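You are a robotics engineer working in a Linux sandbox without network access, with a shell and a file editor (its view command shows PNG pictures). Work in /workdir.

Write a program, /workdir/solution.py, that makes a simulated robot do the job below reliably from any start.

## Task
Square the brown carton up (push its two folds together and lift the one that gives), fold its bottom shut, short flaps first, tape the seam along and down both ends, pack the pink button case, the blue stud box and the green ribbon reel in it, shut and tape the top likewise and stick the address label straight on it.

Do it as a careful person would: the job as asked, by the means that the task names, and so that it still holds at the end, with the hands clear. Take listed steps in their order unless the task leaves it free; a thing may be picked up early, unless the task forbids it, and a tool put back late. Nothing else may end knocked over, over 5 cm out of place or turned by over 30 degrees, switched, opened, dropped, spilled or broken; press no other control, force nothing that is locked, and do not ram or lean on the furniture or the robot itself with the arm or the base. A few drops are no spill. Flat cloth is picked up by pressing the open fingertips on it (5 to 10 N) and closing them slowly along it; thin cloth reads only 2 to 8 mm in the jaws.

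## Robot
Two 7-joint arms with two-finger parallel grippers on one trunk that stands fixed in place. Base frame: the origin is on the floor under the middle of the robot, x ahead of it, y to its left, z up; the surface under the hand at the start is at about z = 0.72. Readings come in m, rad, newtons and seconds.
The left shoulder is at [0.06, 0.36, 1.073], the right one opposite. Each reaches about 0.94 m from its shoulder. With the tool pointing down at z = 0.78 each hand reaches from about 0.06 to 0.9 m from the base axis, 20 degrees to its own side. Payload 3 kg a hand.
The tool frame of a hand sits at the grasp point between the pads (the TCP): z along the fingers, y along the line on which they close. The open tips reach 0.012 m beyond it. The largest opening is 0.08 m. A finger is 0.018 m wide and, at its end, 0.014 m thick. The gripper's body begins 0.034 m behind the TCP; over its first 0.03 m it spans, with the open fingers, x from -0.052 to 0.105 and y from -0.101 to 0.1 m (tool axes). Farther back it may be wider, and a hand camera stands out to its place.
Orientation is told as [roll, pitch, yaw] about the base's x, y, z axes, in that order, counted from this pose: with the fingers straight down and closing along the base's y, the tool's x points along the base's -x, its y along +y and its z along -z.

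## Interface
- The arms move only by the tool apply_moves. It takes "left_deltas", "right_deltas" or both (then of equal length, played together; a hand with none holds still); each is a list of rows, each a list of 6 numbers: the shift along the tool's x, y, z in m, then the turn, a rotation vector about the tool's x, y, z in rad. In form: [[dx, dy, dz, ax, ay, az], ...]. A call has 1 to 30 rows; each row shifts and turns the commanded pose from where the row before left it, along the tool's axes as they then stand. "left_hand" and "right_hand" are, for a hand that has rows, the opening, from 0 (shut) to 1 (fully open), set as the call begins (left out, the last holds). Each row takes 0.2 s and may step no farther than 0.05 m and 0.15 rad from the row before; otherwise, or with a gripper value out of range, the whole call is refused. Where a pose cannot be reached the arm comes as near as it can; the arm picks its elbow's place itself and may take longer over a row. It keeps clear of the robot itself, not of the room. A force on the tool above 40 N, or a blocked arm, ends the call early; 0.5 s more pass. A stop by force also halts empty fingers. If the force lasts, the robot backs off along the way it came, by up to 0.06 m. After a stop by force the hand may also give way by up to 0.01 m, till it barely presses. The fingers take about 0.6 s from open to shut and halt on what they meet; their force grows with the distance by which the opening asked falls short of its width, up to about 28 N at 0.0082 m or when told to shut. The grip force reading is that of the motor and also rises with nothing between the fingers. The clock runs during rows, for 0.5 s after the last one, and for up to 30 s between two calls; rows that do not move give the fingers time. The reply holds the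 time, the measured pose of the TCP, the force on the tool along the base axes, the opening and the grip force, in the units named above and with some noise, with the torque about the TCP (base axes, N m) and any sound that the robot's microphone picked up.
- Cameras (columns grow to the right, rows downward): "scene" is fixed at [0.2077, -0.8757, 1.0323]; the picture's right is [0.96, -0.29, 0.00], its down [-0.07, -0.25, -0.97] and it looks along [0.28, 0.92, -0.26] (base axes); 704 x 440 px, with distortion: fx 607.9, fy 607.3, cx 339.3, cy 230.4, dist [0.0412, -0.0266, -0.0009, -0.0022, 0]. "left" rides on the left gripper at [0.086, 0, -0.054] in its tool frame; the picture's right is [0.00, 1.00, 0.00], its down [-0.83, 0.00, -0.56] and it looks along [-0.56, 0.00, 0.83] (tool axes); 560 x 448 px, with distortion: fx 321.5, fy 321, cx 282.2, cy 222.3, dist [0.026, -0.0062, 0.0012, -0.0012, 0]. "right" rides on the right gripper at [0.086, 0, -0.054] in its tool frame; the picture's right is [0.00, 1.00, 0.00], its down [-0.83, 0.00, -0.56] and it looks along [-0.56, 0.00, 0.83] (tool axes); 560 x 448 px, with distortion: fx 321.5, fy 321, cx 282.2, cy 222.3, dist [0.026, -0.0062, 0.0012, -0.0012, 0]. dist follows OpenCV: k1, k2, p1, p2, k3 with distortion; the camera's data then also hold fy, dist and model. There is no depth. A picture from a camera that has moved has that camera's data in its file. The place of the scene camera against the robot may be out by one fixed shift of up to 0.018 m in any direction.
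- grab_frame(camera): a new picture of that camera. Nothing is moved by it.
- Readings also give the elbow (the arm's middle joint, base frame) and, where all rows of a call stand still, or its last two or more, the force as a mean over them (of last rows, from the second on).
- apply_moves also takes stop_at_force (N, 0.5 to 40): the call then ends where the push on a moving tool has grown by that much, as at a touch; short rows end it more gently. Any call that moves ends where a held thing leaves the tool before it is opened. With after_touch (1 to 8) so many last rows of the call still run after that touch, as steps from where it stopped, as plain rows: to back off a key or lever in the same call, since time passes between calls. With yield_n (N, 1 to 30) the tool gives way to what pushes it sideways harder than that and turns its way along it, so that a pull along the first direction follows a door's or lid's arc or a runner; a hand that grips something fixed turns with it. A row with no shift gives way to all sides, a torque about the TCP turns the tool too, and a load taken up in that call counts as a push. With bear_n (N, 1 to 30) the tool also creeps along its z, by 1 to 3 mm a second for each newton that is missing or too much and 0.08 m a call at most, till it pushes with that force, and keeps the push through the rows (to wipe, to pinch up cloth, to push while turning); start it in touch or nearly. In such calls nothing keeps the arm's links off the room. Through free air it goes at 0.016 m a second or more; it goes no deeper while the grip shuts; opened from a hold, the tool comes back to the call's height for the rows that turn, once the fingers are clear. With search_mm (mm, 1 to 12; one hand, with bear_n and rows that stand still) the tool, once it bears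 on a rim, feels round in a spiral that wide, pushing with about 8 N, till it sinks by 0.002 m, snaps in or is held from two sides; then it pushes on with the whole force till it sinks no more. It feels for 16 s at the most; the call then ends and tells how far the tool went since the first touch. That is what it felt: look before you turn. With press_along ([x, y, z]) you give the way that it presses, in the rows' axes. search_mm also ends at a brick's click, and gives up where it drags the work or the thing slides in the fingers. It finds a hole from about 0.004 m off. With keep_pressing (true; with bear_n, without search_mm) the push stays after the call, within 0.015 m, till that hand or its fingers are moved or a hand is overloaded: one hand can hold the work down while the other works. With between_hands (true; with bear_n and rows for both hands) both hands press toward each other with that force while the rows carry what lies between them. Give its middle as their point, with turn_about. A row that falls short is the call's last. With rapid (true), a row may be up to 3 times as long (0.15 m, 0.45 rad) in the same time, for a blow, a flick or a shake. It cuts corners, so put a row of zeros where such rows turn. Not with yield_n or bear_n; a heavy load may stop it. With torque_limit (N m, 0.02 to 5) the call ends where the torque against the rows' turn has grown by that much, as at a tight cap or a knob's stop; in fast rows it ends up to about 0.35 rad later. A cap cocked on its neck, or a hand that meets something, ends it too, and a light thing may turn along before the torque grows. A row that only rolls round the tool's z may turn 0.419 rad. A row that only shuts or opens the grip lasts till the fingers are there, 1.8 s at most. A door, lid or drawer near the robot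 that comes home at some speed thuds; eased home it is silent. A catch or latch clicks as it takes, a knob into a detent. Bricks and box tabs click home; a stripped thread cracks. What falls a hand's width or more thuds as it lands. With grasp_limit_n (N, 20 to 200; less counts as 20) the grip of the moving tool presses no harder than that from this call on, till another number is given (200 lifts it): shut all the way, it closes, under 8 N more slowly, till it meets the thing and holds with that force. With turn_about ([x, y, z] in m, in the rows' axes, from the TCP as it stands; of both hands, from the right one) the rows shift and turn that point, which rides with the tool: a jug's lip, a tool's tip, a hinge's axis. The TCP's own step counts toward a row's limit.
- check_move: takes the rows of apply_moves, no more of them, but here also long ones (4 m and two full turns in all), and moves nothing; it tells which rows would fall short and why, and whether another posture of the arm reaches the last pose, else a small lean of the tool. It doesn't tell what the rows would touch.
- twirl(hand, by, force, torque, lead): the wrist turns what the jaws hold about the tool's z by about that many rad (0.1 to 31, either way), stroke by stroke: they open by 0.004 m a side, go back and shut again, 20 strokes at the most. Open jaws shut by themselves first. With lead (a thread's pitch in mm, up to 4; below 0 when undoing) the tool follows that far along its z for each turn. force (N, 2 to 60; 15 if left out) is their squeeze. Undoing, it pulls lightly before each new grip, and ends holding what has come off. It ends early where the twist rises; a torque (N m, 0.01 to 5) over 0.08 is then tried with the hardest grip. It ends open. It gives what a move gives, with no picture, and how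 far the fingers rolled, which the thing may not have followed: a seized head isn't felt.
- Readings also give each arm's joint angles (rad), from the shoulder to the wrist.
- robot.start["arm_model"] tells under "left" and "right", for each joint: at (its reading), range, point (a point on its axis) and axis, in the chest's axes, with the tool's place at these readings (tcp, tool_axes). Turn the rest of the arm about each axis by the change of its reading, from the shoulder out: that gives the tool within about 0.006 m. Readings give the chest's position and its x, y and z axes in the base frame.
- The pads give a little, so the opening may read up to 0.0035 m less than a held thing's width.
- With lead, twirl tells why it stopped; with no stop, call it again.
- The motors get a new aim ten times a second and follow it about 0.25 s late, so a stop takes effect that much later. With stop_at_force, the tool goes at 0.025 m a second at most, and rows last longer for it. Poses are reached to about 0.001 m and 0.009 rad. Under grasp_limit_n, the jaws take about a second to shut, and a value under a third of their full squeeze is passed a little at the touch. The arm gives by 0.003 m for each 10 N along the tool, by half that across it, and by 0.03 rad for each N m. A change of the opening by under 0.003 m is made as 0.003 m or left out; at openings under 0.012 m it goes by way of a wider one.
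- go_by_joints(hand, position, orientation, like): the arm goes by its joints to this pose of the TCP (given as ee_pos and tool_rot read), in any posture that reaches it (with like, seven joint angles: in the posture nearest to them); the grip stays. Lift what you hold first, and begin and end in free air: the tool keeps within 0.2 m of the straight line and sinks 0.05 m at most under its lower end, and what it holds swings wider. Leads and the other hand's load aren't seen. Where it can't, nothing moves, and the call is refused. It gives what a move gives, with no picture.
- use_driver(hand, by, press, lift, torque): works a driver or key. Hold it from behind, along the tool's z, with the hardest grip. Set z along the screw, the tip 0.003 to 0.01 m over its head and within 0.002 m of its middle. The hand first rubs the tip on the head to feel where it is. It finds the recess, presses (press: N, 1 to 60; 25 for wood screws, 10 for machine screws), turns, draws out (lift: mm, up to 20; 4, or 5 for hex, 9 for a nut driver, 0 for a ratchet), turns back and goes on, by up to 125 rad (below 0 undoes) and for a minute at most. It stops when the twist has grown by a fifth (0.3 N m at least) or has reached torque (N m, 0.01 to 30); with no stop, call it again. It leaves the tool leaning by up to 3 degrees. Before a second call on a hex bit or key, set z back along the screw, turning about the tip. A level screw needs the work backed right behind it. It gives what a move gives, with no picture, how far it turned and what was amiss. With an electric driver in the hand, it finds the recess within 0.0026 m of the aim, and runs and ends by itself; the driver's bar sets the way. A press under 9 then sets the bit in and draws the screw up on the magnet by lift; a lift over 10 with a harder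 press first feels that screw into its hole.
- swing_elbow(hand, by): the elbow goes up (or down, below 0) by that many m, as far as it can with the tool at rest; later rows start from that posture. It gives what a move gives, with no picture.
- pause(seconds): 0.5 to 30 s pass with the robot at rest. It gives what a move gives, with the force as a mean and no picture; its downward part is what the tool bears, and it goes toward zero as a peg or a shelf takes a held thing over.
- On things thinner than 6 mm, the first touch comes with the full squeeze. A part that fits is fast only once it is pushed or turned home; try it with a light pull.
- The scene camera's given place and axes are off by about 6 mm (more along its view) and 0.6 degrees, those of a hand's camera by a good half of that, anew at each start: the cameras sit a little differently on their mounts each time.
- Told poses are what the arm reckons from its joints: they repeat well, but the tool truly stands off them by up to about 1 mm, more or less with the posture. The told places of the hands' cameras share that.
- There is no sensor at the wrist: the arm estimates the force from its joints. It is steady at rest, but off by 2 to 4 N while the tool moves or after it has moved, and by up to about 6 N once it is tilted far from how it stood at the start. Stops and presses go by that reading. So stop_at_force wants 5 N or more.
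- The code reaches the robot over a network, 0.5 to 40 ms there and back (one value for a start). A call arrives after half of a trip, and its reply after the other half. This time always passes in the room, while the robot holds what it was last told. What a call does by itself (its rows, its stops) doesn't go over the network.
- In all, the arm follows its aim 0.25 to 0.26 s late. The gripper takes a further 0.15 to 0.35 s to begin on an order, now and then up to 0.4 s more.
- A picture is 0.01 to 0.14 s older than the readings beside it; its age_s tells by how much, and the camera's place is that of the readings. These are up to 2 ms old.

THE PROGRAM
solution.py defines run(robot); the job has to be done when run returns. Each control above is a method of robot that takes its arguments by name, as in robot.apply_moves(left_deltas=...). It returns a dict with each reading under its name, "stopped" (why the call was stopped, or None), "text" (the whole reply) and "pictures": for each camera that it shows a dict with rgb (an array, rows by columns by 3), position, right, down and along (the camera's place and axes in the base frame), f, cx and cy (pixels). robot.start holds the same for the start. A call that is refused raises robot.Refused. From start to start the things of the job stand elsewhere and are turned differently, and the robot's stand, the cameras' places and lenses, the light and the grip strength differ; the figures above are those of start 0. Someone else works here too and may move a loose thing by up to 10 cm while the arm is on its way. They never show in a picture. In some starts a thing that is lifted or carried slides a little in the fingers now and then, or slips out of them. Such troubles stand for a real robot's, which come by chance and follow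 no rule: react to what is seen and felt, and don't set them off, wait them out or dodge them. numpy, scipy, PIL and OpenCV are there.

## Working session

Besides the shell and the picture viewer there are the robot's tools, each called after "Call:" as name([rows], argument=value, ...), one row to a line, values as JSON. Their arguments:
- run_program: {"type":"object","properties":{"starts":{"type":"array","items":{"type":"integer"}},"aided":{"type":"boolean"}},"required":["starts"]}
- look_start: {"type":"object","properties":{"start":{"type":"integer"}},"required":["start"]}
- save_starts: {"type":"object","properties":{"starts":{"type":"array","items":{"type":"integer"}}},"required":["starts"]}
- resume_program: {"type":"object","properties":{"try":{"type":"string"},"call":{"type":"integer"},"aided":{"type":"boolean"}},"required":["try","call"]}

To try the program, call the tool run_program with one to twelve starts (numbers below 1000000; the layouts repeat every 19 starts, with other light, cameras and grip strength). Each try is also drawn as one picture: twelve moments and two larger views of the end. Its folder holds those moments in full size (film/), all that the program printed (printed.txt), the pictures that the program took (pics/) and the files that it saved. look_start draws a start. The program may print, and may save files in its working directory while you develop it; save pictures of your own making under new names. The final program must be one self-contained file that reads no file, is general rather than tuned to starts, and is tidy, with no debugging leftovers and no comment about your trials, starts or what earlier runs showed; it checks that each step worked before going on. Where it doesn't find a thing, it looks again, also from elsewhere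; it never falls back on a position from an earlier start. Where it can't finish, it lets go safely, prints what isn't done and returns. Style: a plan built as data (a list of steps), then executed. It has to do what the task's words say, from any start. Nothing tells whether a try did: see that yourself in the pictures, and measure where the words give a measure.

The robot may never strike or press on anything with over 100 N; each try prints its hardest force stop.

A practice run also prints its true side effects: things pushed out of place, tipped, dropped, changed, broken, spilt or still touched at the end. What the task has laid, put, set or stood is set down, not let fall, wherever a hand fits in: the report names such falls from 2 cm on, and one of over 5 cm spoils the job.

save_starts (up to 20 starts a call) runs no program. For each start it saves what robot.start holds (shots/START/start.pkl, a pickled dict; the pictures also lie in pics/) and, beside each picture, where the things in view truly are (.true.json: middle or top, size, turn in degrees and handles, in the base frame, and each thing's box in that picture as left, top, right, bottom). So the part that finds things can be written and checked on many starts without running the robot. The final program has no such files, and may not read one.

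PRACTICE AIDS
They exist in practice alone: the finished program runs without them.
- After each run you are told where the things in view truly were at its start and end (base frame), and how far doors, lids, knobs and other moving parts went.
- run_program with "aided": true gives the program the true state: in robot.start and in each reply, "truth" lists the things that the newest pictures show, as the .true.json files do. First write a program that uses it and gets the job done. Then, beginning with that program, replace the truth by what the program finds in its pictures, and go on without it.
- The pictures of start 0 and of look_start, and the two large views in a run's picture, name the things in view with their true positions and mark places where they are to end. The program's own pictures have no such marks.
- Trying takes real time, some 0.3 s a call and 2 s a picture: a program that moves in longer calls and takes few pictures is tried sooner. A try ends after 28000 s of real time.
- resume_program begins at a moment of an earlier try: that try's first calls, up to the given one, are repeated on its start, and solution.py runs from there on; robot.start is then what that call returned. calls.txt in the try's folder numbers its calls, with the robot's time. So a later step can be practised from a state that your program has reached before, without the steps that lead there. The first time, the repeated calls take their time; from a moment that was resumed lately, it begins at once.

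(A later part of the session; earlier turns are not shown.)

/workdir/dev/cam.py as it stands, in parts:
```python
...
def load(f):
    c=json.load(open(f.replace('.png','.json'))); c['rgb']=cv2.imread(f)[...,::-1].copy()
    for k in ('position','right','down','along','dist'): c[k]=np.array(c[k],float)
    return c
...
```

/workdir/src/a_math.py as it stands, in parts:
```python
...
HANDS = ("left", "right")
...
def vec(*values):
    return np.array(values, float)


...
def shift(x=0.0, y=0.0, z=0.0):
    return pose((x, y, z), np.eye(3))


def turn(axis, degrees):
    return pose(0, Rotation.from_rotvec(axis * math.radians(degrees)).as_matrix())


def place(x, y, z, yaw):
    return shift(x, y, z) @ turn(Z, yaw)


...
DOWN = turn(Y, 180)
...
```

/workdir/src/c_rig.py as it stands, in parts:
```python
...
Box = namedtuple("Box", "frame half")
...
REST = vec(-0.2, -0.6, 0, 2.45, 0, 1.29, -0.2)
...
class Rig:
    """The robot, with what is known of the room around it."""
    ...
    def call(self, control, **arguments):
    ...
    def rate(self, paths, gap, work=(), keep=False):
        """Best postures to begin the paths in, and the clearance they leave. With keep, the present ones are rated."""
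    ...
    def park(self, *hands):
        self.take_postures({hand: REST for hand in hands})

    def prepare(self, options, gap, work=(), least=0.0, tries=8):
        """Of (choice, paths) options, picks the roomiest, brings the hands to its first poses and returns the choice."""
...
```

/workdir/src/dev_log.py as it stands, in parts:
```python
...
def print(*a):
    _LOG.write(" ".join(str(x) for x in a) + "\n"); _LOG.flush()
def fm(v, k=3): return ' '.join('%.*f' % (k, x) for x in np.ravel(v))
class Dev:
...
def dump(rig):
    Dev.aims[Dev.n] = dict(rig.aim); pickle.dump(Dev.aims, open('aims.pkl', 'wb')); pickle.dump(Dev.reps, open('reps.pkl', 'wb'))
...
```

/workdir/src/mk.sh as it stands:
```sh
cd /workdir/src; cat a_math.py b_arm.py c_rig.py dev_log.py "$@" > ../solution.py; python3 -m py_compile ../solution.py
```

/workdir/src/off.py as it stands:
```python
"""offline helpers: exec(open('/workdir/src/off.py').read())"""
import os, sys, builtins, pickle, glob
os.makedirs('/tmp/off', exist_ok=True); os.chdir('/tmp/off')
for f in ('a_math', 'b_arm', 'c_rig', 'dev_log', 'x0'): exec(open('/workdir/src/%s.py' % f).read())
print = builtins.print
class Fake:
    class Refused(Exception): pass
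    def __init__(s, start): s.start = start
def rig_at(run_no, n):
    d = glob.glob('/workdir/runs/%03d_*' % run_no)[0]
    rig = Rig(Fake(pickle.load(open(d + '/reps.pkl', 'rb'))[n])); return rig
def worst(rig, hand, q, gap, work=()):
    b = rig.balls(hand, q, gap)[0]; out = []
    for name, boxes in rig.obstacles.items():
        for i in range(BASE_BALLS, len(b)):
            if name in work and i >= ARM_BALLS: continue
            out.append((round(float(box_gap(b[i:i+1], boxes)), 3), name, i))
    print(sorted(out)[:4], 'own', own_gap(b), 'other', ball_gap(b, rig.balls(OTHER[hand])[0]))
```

```bash
cd /workdir/src; cat > d_see.py <<'EOF'


# ---------------------------------------------------------------- cameras

TABLE = 0.72
CAMERA_MOUNT = shift(0.0865, 0, -0.0535) @ turn(Y, -34.1) @ turn(Z, 90)


def viewpoint(target, distance, tilt, yaw):
    """Tool pose whose camera sees the target from that far, tilted from the vertical toward the yaw's direction."""
    camera = place(*target, yaw) @ turn(Y, -tilt) @ DOWN @ turn(Z, 90) @ shift(z=-distance)
    return camera @ np.linalg.inv(CAMERA_MOUNT)
EOF
sed -i 's/c_rig.py dev_log.py/c_rig.py d_see.py dev_log.py/' mk.sh; sed -i "s/'c_rig', /'c_rig', 'd_see', /" off.py
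cat > x12.py <<'EOF'
SURVEY = {"left": [((0.47, 0.08, TABLE), 0.46, 12, 0), ((0.52, 0.0, TABLE), 0.42, 25, -85), ((0.72, -0.15, 0.8), 0.45, 50, -35), ((0.55, 0.0, TABLE), 0.42, 12, -150)],
          "right": [((0.47, -0.42, TABLE), 0.46, 12, 0), ((0.52, -0.2, TABLE), 0.42, 25, 85), ((0.72, -0.25, 0.8), 0.45, 50, 15), ((0.55, -0.3, TABLE), 0.42, 12, 150)]}
@guarded
def run(rig):
    rig.obstacles['unknown'] = [Box(shift(0.7, 0, 0.6), vec(0.5, 1.2, 0.25)), Box(shift(0.94, -0.5, 0.8), vec(0.2, 0.7, 0.2))]
    rig.park('left', 'right')
    for hand, views in SURVEY.items():
        for v in views:
            rig.prepare([(0, {hand: [viewpoint(*v)]})], 0.08); rig.call('grab_frame', camera=hand)
        rig.park(hand)
    rig.call('grab_frame', camera='scene')
    pickle.dump(Dev.truth, open('truth.pkl', 'wb'))
EOF
cat > /tmp/t.py <<'EOF'
exec(open('/workdir/src/off.py').read())
exec(open('/workdir/src/x12.py').read().split('@guarded')[0])
print(CAMERA_MOUNT)
rig = Rig(Fake(pickle.load(open('/workdir/shots/0/start.pkl', 'rb'))))
rig.obstacles['unknown'] = [Box(shift(0.7, 0, 0.6), vec(0.5, 1.2, 0.25)), Box(shift(0.94, -0.5, 0.8), vec(0.2, 0.7, 0.2))]
for h in HANDS: rig.reading[h + '_joint angles'] = REST
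for hand, views in SURVEY.items():
    for v in views:
        P = viewpoint(*v); r, q = rig.rate({hand: [P]}, 0.08); print(hand, v, P[:3, 3], (P @ CAMERA_MOUNT)[:3, 3], '%.3f' % r, q and fm(q[hand], 2))
EOF
python3 /tmp/t.py
```

```text
[[ 0.     -0.8281 -0.5606  0.0865]
 [ 1.      0.      0.      0.    ]
 [ 0.     -0.5606  0.8281 -0.0535]
 [ 0.      0.      0.      1.    ]]
left ((0.47, 0.08, 0.72), 0.46, 12, 0) [0.4344 0.08   1.0878] [0.3744 0.08   1.1699] 0.135 -0.45 -0.10 0.98 2.05 0.27 1.49 0.45
left ((0.52, 0.0, 0.72), 0.42, 25, -85) [0.5112 0.1002 1.0341] [0.5045 0.1768 1.1006] 0.147 -0.79 0.05 1.36 2.14 -0.20 1.10 -0.81
left ((0.72, -0.15, 0.8), 0.45, 50, -35) [ 0.5178 -0.0084  1.0615] [0.4376 0.0477 1.0893] 0.141 1.24 0.01 -0.56 2.17 -0.02 0.69 0.09
left ((0.55, 0.0, 0.72), 0.42, 12, -150) [0.5736 0.0137 1.0487] [0.6256 0.0437 1.1308] 0.131 0.49 0.17 0.19 1.96 -0.50 0.93 -1.66
right ((0.47, -0.42, 0.72), 0.46, 12, 0) [ 0.4344 -0.42    1.0878] [ 0.3744 -0.42    1.1699] 0.139 -0.42 -0.29 0.26 2.29 0.01 1.52 -0.18
right ((0.52, -0.2, 0.72), 0.42, 25, 85) [ 0.5112 -0.3002  1.0341] [ 0.5045 -0.3768  1.1006] 0.130 -0.11 -0.22 0.29 2.40 -0.11 0.99 -1.26
right ((0.72, -0.25, 0.8), 0.45, 50, 15) [ 0.4815 -0.3139  1.0615] [ 0.387  -0.3392  1.0893] 0.139 0.07 -0.50 0.03 2.68 0.09 0.69 -0.23
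right ((0.55, -0.3, 0.72), 0.42, 12, 150) [ 0.5736 -0.3137  1.0487] [ 0.6256 -0.3437  1.1308] 0.140 -0.09 -0.19 0.22 2.44 -0.34 0.60 -2.24
```

```bash
cd /workdir/src; bash mk.sh x0.py x12.py
```

```text
(no output)
```

Call:
run_program(starts=[0,1,2,3,4,5,6,7,8,9], aided=true)

```text
start 0: the program ran to its end; ended at 34 s after 29 calls; force stops 0; side effects: none; picture: runs/070_start0/film.png
truly, at the start (base frame, m): pink button case middle [0.303, 0.1, 0.735], turned 17.0 degrees; brown carton inside top [0.385, -0.12, 0.793], turned -90.0 degrees; blue stud box middle [0.452, 0.155, 0.736], turned -157.0 degrees; green ribbon reel middle [0.607, -0.04, 0.734], turned -70.0 degrees; address label middle [0.557, 0.095, 0.795], turned -90.0 degrees; label feeder middle [0.583, 0.095, 0.757], turned -90.0 degrees; brown carton back wall middle [0.427, -0.26, 0.731], turned to 178.0 degrees (shut 90.0, open 0.0); brown carton right wall middle [0.427, -0.295, 0.724], turned to 2.0 degrees (shut 90.0, open 0.0); brown carton back top flap middle [0.511, -0.26, 0.731], turned to 0.0 degrees (shut 90.0, open 0.0); brown carton right top flap middle [0.507, -0.295, 0.724], turned to -0.0 degrees (shut 90.0, open 0.0); brown carton back bottom flap middle [0.343, -0.26, 0.731], turned to 0.0 degrees (shut 90.0, open 0.0); brown carton right bottom flap middle [0.347, -0.295, 0.724], turned to -0.0 degrees (shut 90.0, open 0.0); red tape gun middle [0.461, -0.476, 0.749], turned 10.0 degrees; brown carton front top flap middle [0.511, -0.12, 0.722], turned to 0.0 degrees (shut 90.0, open 0.0); brown carton left wall middle [0.427, -0.085, 0.728], turned to 2.0 degrees (shut 90.0, open 0.0); brown carton front bottom flap middle [0.343,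 -0.12, 0.722], turned to 0.0 degrees (shut 90.0, open 0.0)
truly, at the end (base frame, m): brown carton middle [0.427, -0.12, 0.722], turned -90.0 degrees; pink button case middle [0.303, 0.1, 0.735], turned 17.0 degrees; brown carton inside top [0.385, -0.12, 0.793], turned -90.0 degrees; blue stud box middle [0.452, 0.155, 0.736], turned -157.0 degrees; green ribbon reel middle [0.607, -0.04, 0.734], turned -70.0 degrees; address label middle [0.557, 0.095, 0.795], turned -90.0 degrees; red tape gun middle [0.461, -0.476, 0.749], turned 10.0 degrees; brown carton right wall middle [0.427, -0.295, 0.724], turned to 2.0 degrees (shut 90.0, open 0.0); blue thread cone middle [0.502, -0.66, 0.774], turned -90.0 degrees
truly, parts that move: brown carton back wall turns from 90 (shut) to 0 (open) degrees: 178 at the start, 178 to 178 on the way, 178 at the end; brown carton right wall turns from 90 (shut) to 0 (open) degrees: 2 at the start, 2 to 2 on the way, 2 at the end; brown carton back top flap turns from 90 (shut) to 0 (open) degrees: 0 at the start, 0 to 0 on the way, 0 at the end; brown carton right top flap turns from 90 (shut) to 0 (open) degrees: -0 at the start, -0 to -0 on the way, -0 at the end; brown carton back bottom flap turns from 90 (shut) to 0 (open) degrees: 0 at the start, 0 to 0 on the way, 0 at the end; brown carton right bottom flap turns from 90 (shut) to 0 (open) degrees: -0 at the start, -0 to -0 on the way, -0 at the end; brown carton front top flap turns from 90 (shut) to 0 (open) degrees: 0 at the start, 0 to 0 on the way, 0 at the end; brown carton left wall turns from 90 (shut) to 0 (open) degrees: 2 at the start, 2 to 2 on the way, 2 at the end

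start 1: the program ran to its end; ended at 34 s after 29 calls; force stops 0; side effects: none; picture: runs/070_start1/film.png
truly, at the start (base frame, m): pink button case middle [0.371, 0.165, 0.735], turned 65.0 degrees; brown carton inside top [0.39, -0.116, 0.793], turned -76.0 degrees; blue stud box middle [0.483, 0.107, 0.736], turned 115.0 degrees; green ribbon reel middle [0.608, -0.098, 0.734], turned -102.0 degrees; address label middle [0.631, 0.156, 0.795], turned -110.0 degrees; label feeder middle [0.656, 0.147, 0.757], turned -110.0 degrees; brown carton back wall middle [0.465, -0.242, 0.731], turned to 178.0 degrees (shut 90.0, open 0.0); brown carton back top flap middle [0.546, -0.221, 0.731], turned to 0.0 degrees (shut 90.0, open 0.0); red tape gun middle [0.504, -0.43, 0.749], turned 3.0 degrees; brown carton back bottom flap middle [0.384, -0.262, 0.731], turned to 0.0 degrees (shut 90.0, open 0.0); brown carton front top flap middle [0.512, -0.086, 0.722], turned to 0.0 degrees (shut 90.0, open 0.0); brown carton front bottom flap middle [0.35, -0.126, 0.722], turned to 0.0 degrees (shut 90.0, open 0.0); brown carton left wall middle [0.422, -0.072, 0.728], turned to 2.0 degrees (shut 90.0, open 0.0); brown carton left top flap middle [0.5, -0.053, 0.728], turned to 0.0 degrees (shut 90.0, open 0.0); brown carton left bottom flap middle [0.345, -0.091, 0.728], turned to 0.0 degrees (shut 90.0, open 0.0); leaflet middle [0.793, -0.16, 0.853], turned -90.0 degrees
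truly, at the end (base frame, m): brown carton middle [0.431, -0.106, 0.722], turned -76.0 degrees; pink button case middle [0.371, 0.165, 0.735], turned 65.0 degrees; brown carton inside top [0.39, -0.116, 0.793], turned -76.0 degrees; blue stud box middle [0.483, 0.107, 0.736], turned 115.0 degrees; green ribbon reel middle [0.608, -0.098, 0.734], turned -102.0 degrees; address label middle [0.631, 0.156, 0.795], turned -110.0 degrees; red tape gun middle [0.504, -0.43, 0.749], turned 3.0 degrees; blue thread cone middle [0.552, -0.61, 0.774], turned -90.0 degrees; brown carton right bottom flap middle [0.396, -0.295, 0.724], turned to -0.0 degrees (shut 90.0, open 0.0); rubber pad middle [0.462, -0.572, 0.724], turned -90.0 degrees
truly, parts that move: brown carton back wall turns from 90 (shut) to 0 (open) degrees: 178 at the start, 178 to 178 on the way, 178 at the end; brown carton back top flap turns from 90 (shut) to 0 (open) degrees: 0 at the start, 0 to 0 on the way, 0 at the end; brown carton back bottom flap turns from 90 (shut) to 0 (open) degrees: 0 at the start, 0 to 0 on the way, 0 at the end; brown carton front top flap turns from 90 (shut) to 0 (open) degrees: 0 at the start, 0 to 0 on the way, 0 at the end; brown carton front bottom flap turns from 90 (shut) to 0 (open) degrees: 0 at the start, 0 to 0 on the way, 0 at the end; brown carton left wall turns from 90 (shut) to 0 (open) degrees: 2 at the start, 2 to 2 on the way, 2 at the end; brown carton left top flap turns from 90 (shut) to 0 (open) degrees: 0 at the start, 0 to 0 on the way, 0 at the end; brown carton left bottom flap turns from 90 (shut) to 0 (open) degrees: 0 at the start, 0 to 0 on the way, 0 at the end

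start 2: the program ran to its end; ended at 36 s after 29 calls; force stops 0; side effects: none; picture: runs/070_start2/film.png
truly, at the start (base frame, m): pink button case middle [0.354, 0.129, 0.735], turned -8.0 degrees; brown carton inside top [0.377, -0.115, 0.793], turned -93.0 degrees; blue stud box middle [0.46, 0.068, 0.736], turned -85.0 degrees; green ribbon reel middle [0.58, -0.076, 0.734], turned 78.0 degrees; address label middle [0.551, 0.105, 0.795], turned -94.0 degrees; label feeder middle [0.577, 0.103, 0.757], turned -94.0 degrees; leaflet middle [0.73, -0.221, 0.853], turned -90.0 degrees; red tape gun middle [0.437, -0.456, 0.749], turned 14.0 degrees; brown carton back top flap middle [0.496, -0.261, 0.731], turned to 0.0 degrees (shut 90.0, open 0.0); red thread cone middle [0.582, -0.618, 0.774], turned -90.0 degrees; brown carton back wall middle [0.412, -0.257, 0.731], turned to 178.0 degrees (shut 90.0, open 0.0); blue thread cone middle [0.502, -0.66, 0.774], turned -90.0 degrees; brown carton left top flap middle [0.501, -0.086, 0.728], turned to 0.0 degrees (shut 90.0, open 0.0); brown carton front top flap middle [0.503, -0.121, 0.722], turned to 0.0 degrees (shut 90.0, open 0.0); brown carton back bottom flap middle [0.328, -0.252, 0.731], turned to 0.0 degrees (shut 90.0, open 0.0); yellow thread cone middle [0.582, -0.703, 0.774], turned -90.0 degrees
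truly, at the end (base frame, m): brown carton middle [0.419, -0.117, 0.722], turned -93.0 degrees; pink button case middle [0.354, 0.129, 0.735], turned -8.0 degrees; brown carton inside top [0.377, -0.115, 0.793], turned -93.0 degrees; blue stud box middle [0.46, 0.068, 0.736], turned -85.0 degrees; green ribbon reel middle [0.58, -0.076, 0.734], turned 78.0 degrees; address label middle [0.551, 0.105, 0.795], turned -94.0 degrees; red tape gun middle [0.437, -0.456, 0.749], turned 14.0 degrees; brown carton right wall middle [0.41, -0.292, 0.724], turned to 2.0 degrees (shut 90.0, open 0.0); blue thread cone middle [0.502, -0.66, 0.774], turned -90.0 degrees; brown carton right top flap middle [0.49, -0.296, 0.724], turned to -0.0 degrees (shut 90.0, open 0.0)
truly, parts that move: brown carton back top flap turns from 90 (shut) to 0 (open) degrees: 0 at the start, 0 to 0 on the way, 0 at the end; brown carton back wall turns from 90 (shut) to 0 (open) degrees: 178 at the start, 178 to 178 on the way, 178 at the end; brown carton left top flap turns from 90 (shut) to 0 (open) degrees: 0 at the start, 0 to 0 on the way, 0 at the end; brown carton front top flap turns from 90 (shut) to 0 (open) degrees: 0 at the start, 0 to 0 on the way, 0 at the end; brown carton back bottom flap turns from 90 (shut) to 0 (open) degrees: 0 at the start, 0 to 0 on the way, 0 at the end; brown carton left wall turns from 90 (shut) to 0 (open) degrees: 2 at the start, 2 to 2 on the way, 2 at the end; brown carton left bottom flap turns from 90 (shut) to 0 (open) degrees: 0 at the start, 0 to 0 on the way, 0 at the end; brown carton front bottom flap turns from 90 (shut) to 0 (open) degrees: 0 at the start, 0 to 0 on the way, 0 at the end

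start 3: the program ran to its end; ended at 34 s after 29 calls; force stops 0; side effects: none; picture: runs/070_start3/film.png
truly, at the start (base frame, m): brown carton middle [0.4, -0.169, 0.722], turned -107.0 degrees; pink button case middle [0.341, 0.03, 0.735], turned -7.0 degrees; brown carton inside top [0.36, -0.157, 0.793], turned -107.0 degrees; blue stud box middle [0.443, 0.041, 0.736], turned -101.0 degrees; green ribbon reel middle [0.598, -0.111, 0.734], turned -60.0 degrees; address label middle [0.62, 0.042, 0.795], turned -71.0 degrees; red tape gun middle [0.456, -0.52, 0.749], turned 8.0 degrees; label feeder middle [0.644, 0.05, 0.757], turned -71.0 degrees; brown carton back top flap middle [0.439, -0.328, 0.731], turned to 0.0 degrees (shut 90.0, open 0.0); leaflet middle [0.743, -0.26, 0.853], turned -90.0 degrees; brown carton left wall middle [0.41, -0.136, 0.728], turned to 2.0 degrees (shut 90.0, open 0.0); brown carton left top flap middle [0.487, -0.159, 0.728], turned to 0.0 degrees (shut 90.0, open 0.0); brown carton back wall middle [0.359, -0.303, 0.731], turned to 178.0 degrees (shut 90.0, open 0.0); brown carton front top flap middle [0.48, -0.194, 0.722], turned to 0.0 degrees (shut 90.0, open 0.0); brown carton left bottom flap middle [0.334, -0.112, 0.728], turned to 0.0 degrees (shut 90.0, open 0.0); red thread cone middle [0.582, -0.668, 0.774], turned -90.0 degrees
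truly, at the end (base frame, m): brown carton middle [0.4, -0.169, 0.722], turned -107.0 degrees; pink button case middle [0.341, 0.03, 0.735], turned -7.0 degrees; brown carton inside top [0.36, -0.157, 0.793], turned -107.0 degrees; blue stud box middle [0.443, 0.041, 0.736], turned -101.0 degrees; green ribbon reel middle [0.598, -0.111, 0.734], turned -60.0 degrees; address label middle [0.62, 0.042, 0.795], turned -71.0 degrees; red tape gun middle [0.456, -0.52, 0.749], turned 8.0 degrees; brown carton back top flap middle [0.439, -0.328, 0.731], turned to 0.0 degrees (shut 90.0, open 0.0); brown carton back wall middle [0.359, -0.303, 0.731], turned to 178.0 degrees (shut 90.0, open 0.0)
truly, parts that move: brown carton back top flap turns from 90 (shut) to 0 (open) degrees: 0 at the start, 0 to 0 on the way, 0 at the end; brown carton left wall turns from 90 (shut) to 0 (open) degrees: 2 at the start, 2 to 2 on the way, 2 at the end; brown carton left top flap turns from 90 (shut) to 0 (open) degrees: 0 at the start, 0 to 0 on the way, 0 at the end; brown carton back wall turns from 90 (shut) to 0 (open) degrees: 178 at the start, 178 to 178 on the way, 178 at the end; brown carton front top flap turns from 90 (shut) to 0 (open) degrees: 0 at the start, 0 to 0 on the way, 0 at the end; brown carton left bottom flap turns from 90 (shut) to 0 (open) degrees: 0 at the start, 0 to 0 on the way, 0 at the end; brown carton back bottom flap turns from 90 (shut) to 0 (open) degrees: 0 at the start, 0 to 0 on the way, 0 at the end; brown carton front bottom flap turns from 90 (shut) to 0 (open) degrees: 0 at the start, 0 to 0 on the way, 0 at the end

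start 4: the program ran to its end; ended at 34 s after 29 calls; force stops 0; side effects: none; picture: runs/070_start4/film.png
truly, at the start (base frame, m): brown carton middle [0.477, -0.091, 0.722], turned -113.0 degrees; pink button case middle [0.377, 0.191, 0.735], turned -152.0 degrees; brown carton inside top [0.439, -0.074, 0.793], turned -113.0 degrees; blue stud box middle [0.482, 0.138, 0.736], turned 89.0 degrees; green ribbon reel middle [0.657, 0.01, 0.734], turned -70.0 degrees; address label middle [0.639, 0.155, 0.795], turned -91.0 degrees; brown carton back top flap middle [0.499, -0.252, 0.731], turned to 0.0 degrees (shut 90.0, open 0.0); brown carton front top flap middle [0.554, -0.123, 0.722], turned to 0.0 degrees (shut 90.0, open 0.0); brown carton left top flap middle [0.565, -0.09, 0.728], turned to 0.0 degrees (shut 90.0, open 0.0); brown carton back wall middle [0.422, -0.219, 0.731], turned to 178.0 degrees (shut 90.0, open 0.0); leaflet middle [0.793, -0.16, 0.853], turned -90.0 degrees; brown carton left wall middle [0.491, -0.058, 0.728], turned to 2.0 degrees (shut 90.0, open 0.0); red tape gun middle [0.505, -0.428, 0.749], turned 8.0 degrees; label feeder middle [0.665, 0.155, 0.757], turned -91.0 degrees; brown carton back bottom flap middle [0.345, -0.186, 0.731], turned to 0.0 degrees (shut 90.0, open 0.0); brown carton front bottom flap middle [0.4, -0.058, 0.722], turned to 0.0 degrees (shut 90.0, open 0.0)
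truly, at the end (base frame, m): brown carton middle [0.477, -0.091, 0.722], turned -113.0 degrees; pink button case middle [0.377, 0.191, 0.735], turned -152.0 degrees; brown carton inside top [0.439, -0.074, 0.793], turned -113.0 degrees; blue stud box middle [0.482, 0.138, 0.736], turned 89.0 degrees; green ribbon reel middle [0.657, 0.01, 0.734], turned -70.0 degrees; address label middle [0.639, 0.155, 0.795], turned -91.0 degrees; red tape gun middle [0.505, -0.428, 0.749], turned 8.0 degrees; blue thread cone middle [0.552, -0.61, 0.774], turned -90.0 degrees; rubber pad middle [0.462, -0.572, 0.724], turned -90.0 degrees
truly, parts that move: brown carton back top flap turns from 90 (shut) to 0 (open) degrees: 0 at the start, 0 to 0 on the way, 0 at the end; brown carton front top flap turns from 90 (shut) to 0 (open) degrees: 0 at the start, 0 to 0 on the way, 0 at the end; brown carton left top flap turns from 90 (shut) to 0 (open) degrees: 0 at the start, 0 to 0 on the way, 0 at the end; brown carton back wall turns from 90 (shut) to 0 (open) degrees: 178 at the start, 178 to 178 on the way, 178 at the end; brown carton left wall turns from 90 (shut) to 0 (open) degrees: 2 at the start, 2 to 2 on the way, 2 at the end; brown carton back bottom flap turns from 90 (shut) to 0 (open) degrees: 0 at the start, 0 to 0 on the way, 0 at the end; brown carton front bottom flap turns from 90 (shut) to 0 (open) degrees: 0 at the start, 0 to 0 on the way, 0 at the end; brown carton left bottom flap turns from 90 (shut) to 0 (open) degrees: 0 at the start, 0 to 0 on the way, 0 at the end

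start 5: the program ran to its end; ended at 35 s after 30 calls; force stops 0; side effects: none; picture: runs/070_start5/film.png
truly, at the start (base frame, m): pink button case middle [0.384, -0.016, 0.735], turned -114.0 degrees; brown carton inside top [0.299, -0.209, 0.793], turned -83.0 degrees; blue stud box middle [0.486, -0.025, 0.736], turned -95.0 degrees; green ribbon reel middle [0.556, -0.167, 0.734], turned 62.0 degrees; address label middle [0.599, 0.022, 0.795], turned -93.0 degrees; label feeder middle [0.625, 0.021, 0.757], turned -93.0 degrees; brown carton back wall middle [0.357, -0.344, 0.731], turned to 178.0 degrees (shut 90.0, open 0.0); brown carton back top flap middle [0.44, -0.334, 0.731], turned to 0.0 degrees (shut 90.0, open 0.0); brown carton back bottom flap middle [0.273, -0.353, 0.731], turned to 0.0 degrees (shut 90.0, open 0.0); brown carton front top flap middle [0.424, -0.195, 0.722], turned to 0.0 degrees (shut 90.0, open 0.0); brown carton left wall middle [0.337, -0.17, 0.728], turned to 2.0 degrees (shut 90.0, open 0.0); brown carton left top flap middle [0.416, -0.161, 0.728], turned to 0.0 degrees (shut 90.0, open 0.0); red tape gun middle [0.454, -0.579, 0.749], turned 10.0 degrees; brown carton front bottom flap middle [0.257, -0.214, 0.722], turned to 0.0 degrees (shut 90.0, open 0.0); brown carton left bottom flap middle [0.257, -0.179, 0.728], turned to 0.0 degrees (shut 90.0, open 0.0); door lever middle [0.872, 0.312, 1.021], turned to -0.0 degrees (shut 0.0, open 40.0)
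truly, at the end (base frame, m): brown carton middle [0.341, -0.205, 0.722], turned -83.0 degrees; pink button case middle [0.384, -0.016, 0.735], turned -114.0 degrees; brown carton inside top [0.299, -0.209, 0.793], turned -83.0 degrees; blue stud box middle [0.486, -0.025, 0.736], turned -95.0 degrees; green ribbon reel middle [0.556, -0.167, 0.734], turned 62.0 degrees; address label middle [0.599, 0.022, 0.795], turned -93.0 degrees; red tape gun middle [0.454, -0.579, 0.749], turned 10.0 degrees; brown carton back top flap middle [0.44, -0.334, 0.731], turned to 0.0 degrees (shut 90.0, open 0.0); brown carton back wall middle [0.357, -0.344, 0.731], turned to 178.0 degrees (shut 90.0, open 0.0); brown carton back bottom flap middle [0.273, -0.353, 0.731], turned to 0.0 degrees (shut 90.0, open 0.0)
truly, parts that move: brown carton back wall turns from 90 (shut) to 0 (open) degrees: 178 at the start, 178 to 178 on the way, 178 at the end; brown carton back top flap turns from 90 (shut) to 0 (open) degrees: 0 at the start, 0 to 0 on the way, 0 at the end; brown carton back bottom flap turns from 90 (shut) to 0 (open) degrees: 0 at the start, 0 to 0 on the way, 0 at the end; brown carton front top flap turns from 90 (shut) to 0 (open) degrees: 0 at the start, 0 to 0 on the way, 0 at the end; brown carton left wall turns from 90 (shut) to 0 (open) degrees: 2 at the start, 2 to 2 on the way, 2 at the end; brown carton left top flap turns from 90 (shut) to 0 (open) degrees: 0 at the start, 0 to 0 on the way, 0 at the end; brown carton front bottom flap turns from 90 (shut) to 0 (open) degrees: 0 at the start, 0 to 0 on the way, 0 at the end; brown carton left bottom flap turns from 90 (shut) to 0 (open) degrees: 0 at the start, 0 to 0 on the way, 0 at the end

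start 6: the program ran to its end; ended at 35 s after 29 calls; force stops 0; side effects: none; picture: runs/070_start6/film.png
truly, at the start (base frame, m): brown carton middle [0.436, -0.077, 0.722], turned -85.0 degrees; pink button case middle [0.322, 0.16, 0.735], turned 89.0 degrees; brown carton inside top [0.394, -0.08, 0.793], turned -85.0 degrees; blue stud box middle [0.411, 0.108, 0.736], turned -97.0 degrees; green ribbon reel middle [0.607, 0.01, 0.734], turned -70.0 degrees; address label middle [0.563, 0.157, 0.795], turned -103.0 degrees; leaflet middle [0.743, -0.16, 0.853], turned -90.0 degrees; brown carton back top flap middle [0.531, -0.209, 0.731], turned to 0.0 degrees (shut 90.0, open 0.0); label feeder middle [0.588, 0.151, 0.757], turned -103.0 degrees; brown carton back wall middle [0.447, -0.216, 0.731], turned to 178.0 degrees (shut 90.0, open 0.0); red tape gun middle [0.555, -0.458, 0.749], turned -2.0 degrees; brown carton front top flap middle [0.52, -0.07, 0.722], turned to 0.0 degrees (shut 90.0, open 0.0); brown carton left top flap middle [0.513, -0.035, 0.728], turned to 0.0 degrees (shut 90.0, open 0.0); brown carton back bottom flap middle [0.364, -0.223, 0.731], turned to 0.0 degrees (shut 90.0, open 0.0); brown carton left wall middle [0.433, -0.042, 0.728], turned to 2.0 degrees (shut 90.0, open 0.0); brown carton front bottom flap middle [0.353, -0.083, 0.722], turned to 0.0 degrees (shut 90.0, open 0.0)
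truly, at the end (base frame, m): brown carton middle [0.436, -0.077, 0.722], turned -85.0 degrees; pink button case middle [0.322, 0.16, 0.735], turned 89.0 degrees; brown carton inside top [0.394, -0.08, 0.793], turned -85.0 degrees; blue stud box middle [0.411, 0.108, 0.736], turned -97.0 degrees; green ribbon reel middle [0.607, 0.01, 0.734], turned -70.0 degrees; address label middle [0.563, 0.157, 0.795], turned -103.0 degrees; blue thread cone middle [0.502, -0.61, 0.774], turned -90.0 degrees; red tape gun middle [0.555, -0.458, 0.749], turned -2.0 degrees; red thread cone middle [0.582, -0.568, 0.774], turned -90.0 degrees; rubber pad middle [0.412, -0.572, 0.724], turned -90.0 degrees
truly, parts that move: brown carton back top flap turns from 90 (shut) to 0 (open) degrees: 0 at the start, 0 to 0 on the way, 0 at the end; brown carton back wall turns from 90 (shut) to 0 (open) degrees: 178 at the start, 178 to 178 on the way, 178 at the end; brown carton front top flap turns from 90 (shut) to 0 (open) degrees: 0 at the start, 0 to 0 on the way, 0 at the end; brown carton left top flap turns from 90 (shut) to 0 (open) degrees: 0 at the start, 0 to 0 on the way, 0 at the end; brown carton back bottom flap turns from 90 (shut) to 0 (open) degrees: 0 at the start, 0 to 0 on the way, 0 at the end; brown carton left wall turns from 90 (shut) to 0 (open) degrees: 2 at the start, 2 to 2 on the way, 2 at the end; brown carton front bottom flap turns from 90 (shut) to 0 (open) degrees: 0 at the start, 0 to 0 on the way, 0 at the end; brown carton left bottom flap turns from 90 (shut) to 0 (open) degrees: 0 at the start, 0 to 0 on the way, 0 at the end

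start 7: the program ran to its end; ended at 34 s after 29 calls; force stops 0; side effects: none; picture: runs/070_start7/film.png
truly, at the start (base frame, m): brown carton middle [0.516, -0.107, 0.722], turned -86.0 degrees; pink button case middle [0.417, 0.127, 0.735], turned 147.0 degrees; brown carton inside top [0.474, -0.109, 0.793], turned -86.0 degrees; blue stud box middle [0.518, 0.065, 0.736], turned 108.0 degrees; green ribbon reel middle [0.697, -0.033, 0.734], turned -74.0 degrees; address label middle [0.669, 0.108, 0.795], turned -86.0 degrees; label feeder middle [0.695, 0.11, 0.757], turned -86.0 degrees; brown carton back bottom flap middle [0.441, -0.252, 0.731], turned to 0.0 degrees (shut 90.0, open 0.0); brown carton back wall middle [0.525, -0.246, 0.731], turned to 178.0 degrees (shut 90.0, open 0.0); brown carton back top flap middle [0.609, -0.241, 0.731], turned to 0.0 degrees (shut 90.0, open 0.0); brown carton front bottom flap middle [0.433, -0.112, 0.722], turned to 0.0 degrees (shut 90.0, open 0.0); red tape gun middle [0.549, -0.463, 0.749], turned 8.0 degrees; brown carton left bottom flap middle [0.435, -0.077, 0.728], turned to 0.0 degrees (shut 90.0, open 0.0); brown carton left wall middle [0.514, -0.072, 0.728], turned to 2.0 degrees (shut 90.0, open 0.0); brown carton front top flap middle [0.6, -0.102, 0.722], turned to 0.0 degrees (shut 90.0, open 0.0); brown carton left top flap middle [0.594, -0.067, 0.728], turned to 0.0 degrees (shut 90.0, open 0.0)
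truly, at the end (base frame, m): brown carton middle [0.516, -0.107, 0.722], turned -86.0 degrees; pink button case middle [0.417, 0.127, 0.735], turned 147.0 degrees; brown carton inside top [0.474, -0.109, 0.793], turned -86.0 degrees; blue stud box middle [0.518, 0.065, 0.736], turned 108.0 degrees; green ribbon reel middle [0.697, -0.033, 0.734], turned -74.0 degrees; address label middle [0.669, 0.108, 0.795], turned -86.0 degrees; red tape gun middle [0.549, -0.463, 0.749], turned 8.0 degrees; brown carton right bottom flap middle [0.447, -0.286, 0.724], turned to -0.0 degrees (shut 90.0, open 0.0)
truly, parts that move: brown carton back bottom flap turns from 90 (shut) to 0 (open) degrees: 0 at the start, 0 to 0 on the way, 0 at the end; brown carton back wall turns from 90 (shut) to 0 (open) degrees: 178 at the start, 178 to 178 on the way, 178 at the end; brown carton back top flap turns from 90 (shut) to 0 (open) degrees: 0 at the start, 0 to 0 on the way, 0 at the end; brown carton front bottom flap turns from 90 (shut) to 0 (open) degrees: 0 at the start, 0 to 0 on the way, 0 at the end; brown carton left bottom flap turns from 90 (shut) to 0 (open) degrees: 0 at the start, 0 to 0 on the way, 0 at the end; brown carton left wall turns from 90 (shut) to 0 (open) degrees: 2 at the start, 2 to 2 on the way, 2 at the end; brown carton front top flap turns from 90 (shut) to 0 (open) degrees: 0 at the start, 0 to 0 on the way, 0 at the end; brown carton left top flap turns from 90 (shut) to 0 (open) degrees: 0 at the start, 0 to 0 on the way, 0 at the end

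start 8: the program ran to its end; ended at 34 s after 29 calls; force stops 0; side effects: none; picture: runs/070_start8/film.png
truly, at the start (base frame, m): brown carton middle [0.363, -0.041, 0.722], turned -88.0 degrees; pink button case middle [0.306, 0.15, 0.735], turned 86.0 degrees; brown carton inside top [0.321, -0.042, 0.793], turned -88.0 degrees; blue stud box middle [0.434, 0.137, 0.736], turned -11.0 degrees; green ribbon reel middle [0.577, -0.101, 0.734], turned -7.0 degrees; address label middle [0.553, 0.198, 0.795], turned -106.0 degrees; label feeder middle [0.578, 0.191, 0.757], turned -106.0 degrees; brown carton back top flap middle [0.452, -0.177, 0.731], turned to 0.0 degrees (shut 90.0, open 0.0); leaflet middle [0.743, -0.11, 0.853], turned -90.0 degrees; brown carton back wall middle [0.368, -0.181, 0.731], turned to 178.0 degrees (shut 90.0, open 0.0); brown carton front top flap middle [0.447, -0.038, 0.722], turned to 0.0 degrees (shut 90.0, open 0.0); brown carton left top flap middle [0.441, -0.003, 0.728], turned to 0.0 degrees (shut 90.0, open 0.0); red tape gun middle [0.467, -0.401, 0.749], turned 3.0 degrees; brown carton left wall middle [0.362, -0.006, 0.728], turned to 2.0 degrees (shut 90.0, open 0.0); brown carton back bottom flap middle [0.285, -0.184, 0.731], turned to 0.0 degrees (shut 90.0, open 0.0); brown carton front bottom flap middle [0.279, -0.044, 0.722], turned to 0.0 degrees (shut 90.0, open 0.0)
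truly, at the end (base frame, m): brown carton middle [0.363, -0.041, 0.722], turned -88.0 degrees; pink button case middle [0.306, 0.15, 0.735], turned 86.0 degrees; brown carton inside top [0.321, -0.042, 0.793], turned -88.0 degrees; blue stud box middle [0.434, 0.137, 0.736], turned -11.0 degrees; green ribbon reel middle [0.577, -0.101, 0.734], turned -7.0 degrees; address label middle [0.553, 0.198, 0.795], turned -106.0 degrees; red tape gun middle [0.467, -0.401, 0.749], turned 3.0 degrees; blue thread cone middle [0.502, -0.56, 0.774], turned -90.0 degrees; red thread cone middle [0.582, -0.518, 0.774], turned -90.0 degrees; rubber pad middle [0.412, -0.522, 0.724], turned -90.0 degrees; yellow thread cone middle [0.582, -0.603, 0.774], turned -90.0 degrees
truly, parts that move: brown carton back top flap turns from 90 (shut) to 0 (open) degrees: 0 at the start, 0 to 0 on the way, 0 at the end; brown carton back wall turns from 90 (shut) to 0 (open) degrees: 178 at the start, 178 to 178 on the way, 178 at the end; brown carton front top flap turns from 90 (shut) to 0 (open) degrees: 0 at the start, 0 to 0 on the way, 0 at the end; brown carton left top flap turns from 90 (shut) to 0 (open) degrees: 0 at the start, 0 to 0 on the way, 0 at the end; brown carton left wall turns from 90 (shut) to 0 (open) degrees: 2 at the start, 2 to 2 on the way, 2 at the end; brown carton back bottom flap turns from 90 (shut) to 0 (open) degrees: 0 at the start, 0 to 0 on the way, 0 at the end; brown carton front bottom flap turns from 90 (shut) to 0 (open) degrees: 0 at the start, 0 to 0 on the way, 0 at the end; brown carton left bottom flap turns from 90 (shut) to 0 (open) degrees: 0 at the start, 0 to 0 on the way, 0 at the end

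start 9: the program ran to its end; ended at 34 s after 29 calls; force stops 0; side effects: none; picture: runs/070_start9/film.png
truly, at the start (base frame, m): brown carton middle [0.486, -0.144, 0.722], turned -63.0 degrees; pink button case middle [0.441, 0.038, 0.735], turned 51.0 degrees; brown carton inside top [0.448, -0.163, 0.793], turned -63.0 degrees; blue stud box middle [0.583, 0.06, 0.736], turned 79.0 degrees; green ribbon reel middle [0.469, 0.142, 0.734], turned -72.0 degrees; address label middle [0.703, 0.104, 0.795], turned -90.0 degrees; brown carton back wall middle [0.549, -0.269, 0.731], turned to 178.0 degrees (shut 90.0, open 0.0); brown carton back top flap middle [0.624, -0.231, 0.731], turned to 0.0 degrees (shut 90.0, open 0.0); brown carton back bottom flap middle [0.474, -0.307, 0.731], turned to 0.0 degrees (shut 90.0, open 0.0); label feeder middle [0.729, 0.104, 0.757], turned -90.0 degrees; red tape gun middle [0.534, -0.49, 0.749], turned 9.0 degrees; leaflet middle [0.828, -0.256, 0.853], turned -94.0 degrees; brown carton front top flap middle [0.561, -0.106, 0.722], turned to 0.0 degrees (shut 90.0, open 0.0); brown carton front bottom flap middle [0.411, -0.182, 0.722], turned to 0.0 degrees (shut 90.0, open 0.0); brown carton left wall middle [0.47, -0.113, 0.728], turned to 2.0 degrees (shut 90.0, open 0.0); brown carton left top flap middle [0.541, -0.077, 0.728], turned to 0.0 degrees (shut 90.0, open 0.0)
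truly, at the end (base frame, m): brown carton middle [0.486, -0.144, 0.722], turned -63.0 degrees; pink button case middle [0.441, 0.038, 0.735], turned 51.0 degrees; brown carton inside top [0.448, -0.163, 0.793], turned -63.0 degrees; blue stud box middle [0.583, 0.06, 0.736], turned 79.0 degrees; green ribbon reel middle [0.469, 0.142, 0.734], turned -72.0 degrees; address label middle [0.703, 0.104, 0.795], turned -90.0 degrees; red tape gun middle [0.534, -0.49, 0.749], turned 9.0 degrees; brown carton back bottom flap middle [0.474, -0.307, 0.731], turned to 0.0 degrees (shut 90.0, open 0.0)
truly, parts that move: brown carton back wall turns from 90 (shut) to 0 (open) degrees: 178 at the start, 178 to 178 on the way, 178 at the end; brown carton back top flap turns from 90 (shut) to 0 (open) degrees: 0 at the start, 0 to 0 on the way, 0 at the end; brown carton back bottom flap turns from 90 (shut) to 0 (open) degrees: 0 at the start, 0 to 0 on the way, 0 at the end; brown carton front top flap turns from 90 (shut) to 0 (open) degrees: 0 at the start, 0 to 0 on the way, 0 at the end; brown carton front bottom flap turns from 90 (shut) to 0 (open) degrees: 0 at the start, 0 to 0 on the way, 0 at the end; brown carton left wall turns from 90 (shut) to 0 (open) degrees: 2 at the start, 2 to 2 on the way, 2 at the end; brown carton left top flap turns from 90 (shut) to 0 (open) degrees: 0 at the start, 0 to 0 on the way, 0 at the end; brown carton left bottom flap turns from 90 (shut) to 0 (open) degrees: 0 at the start, 0 to 0 on the way, 0 at the end
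```

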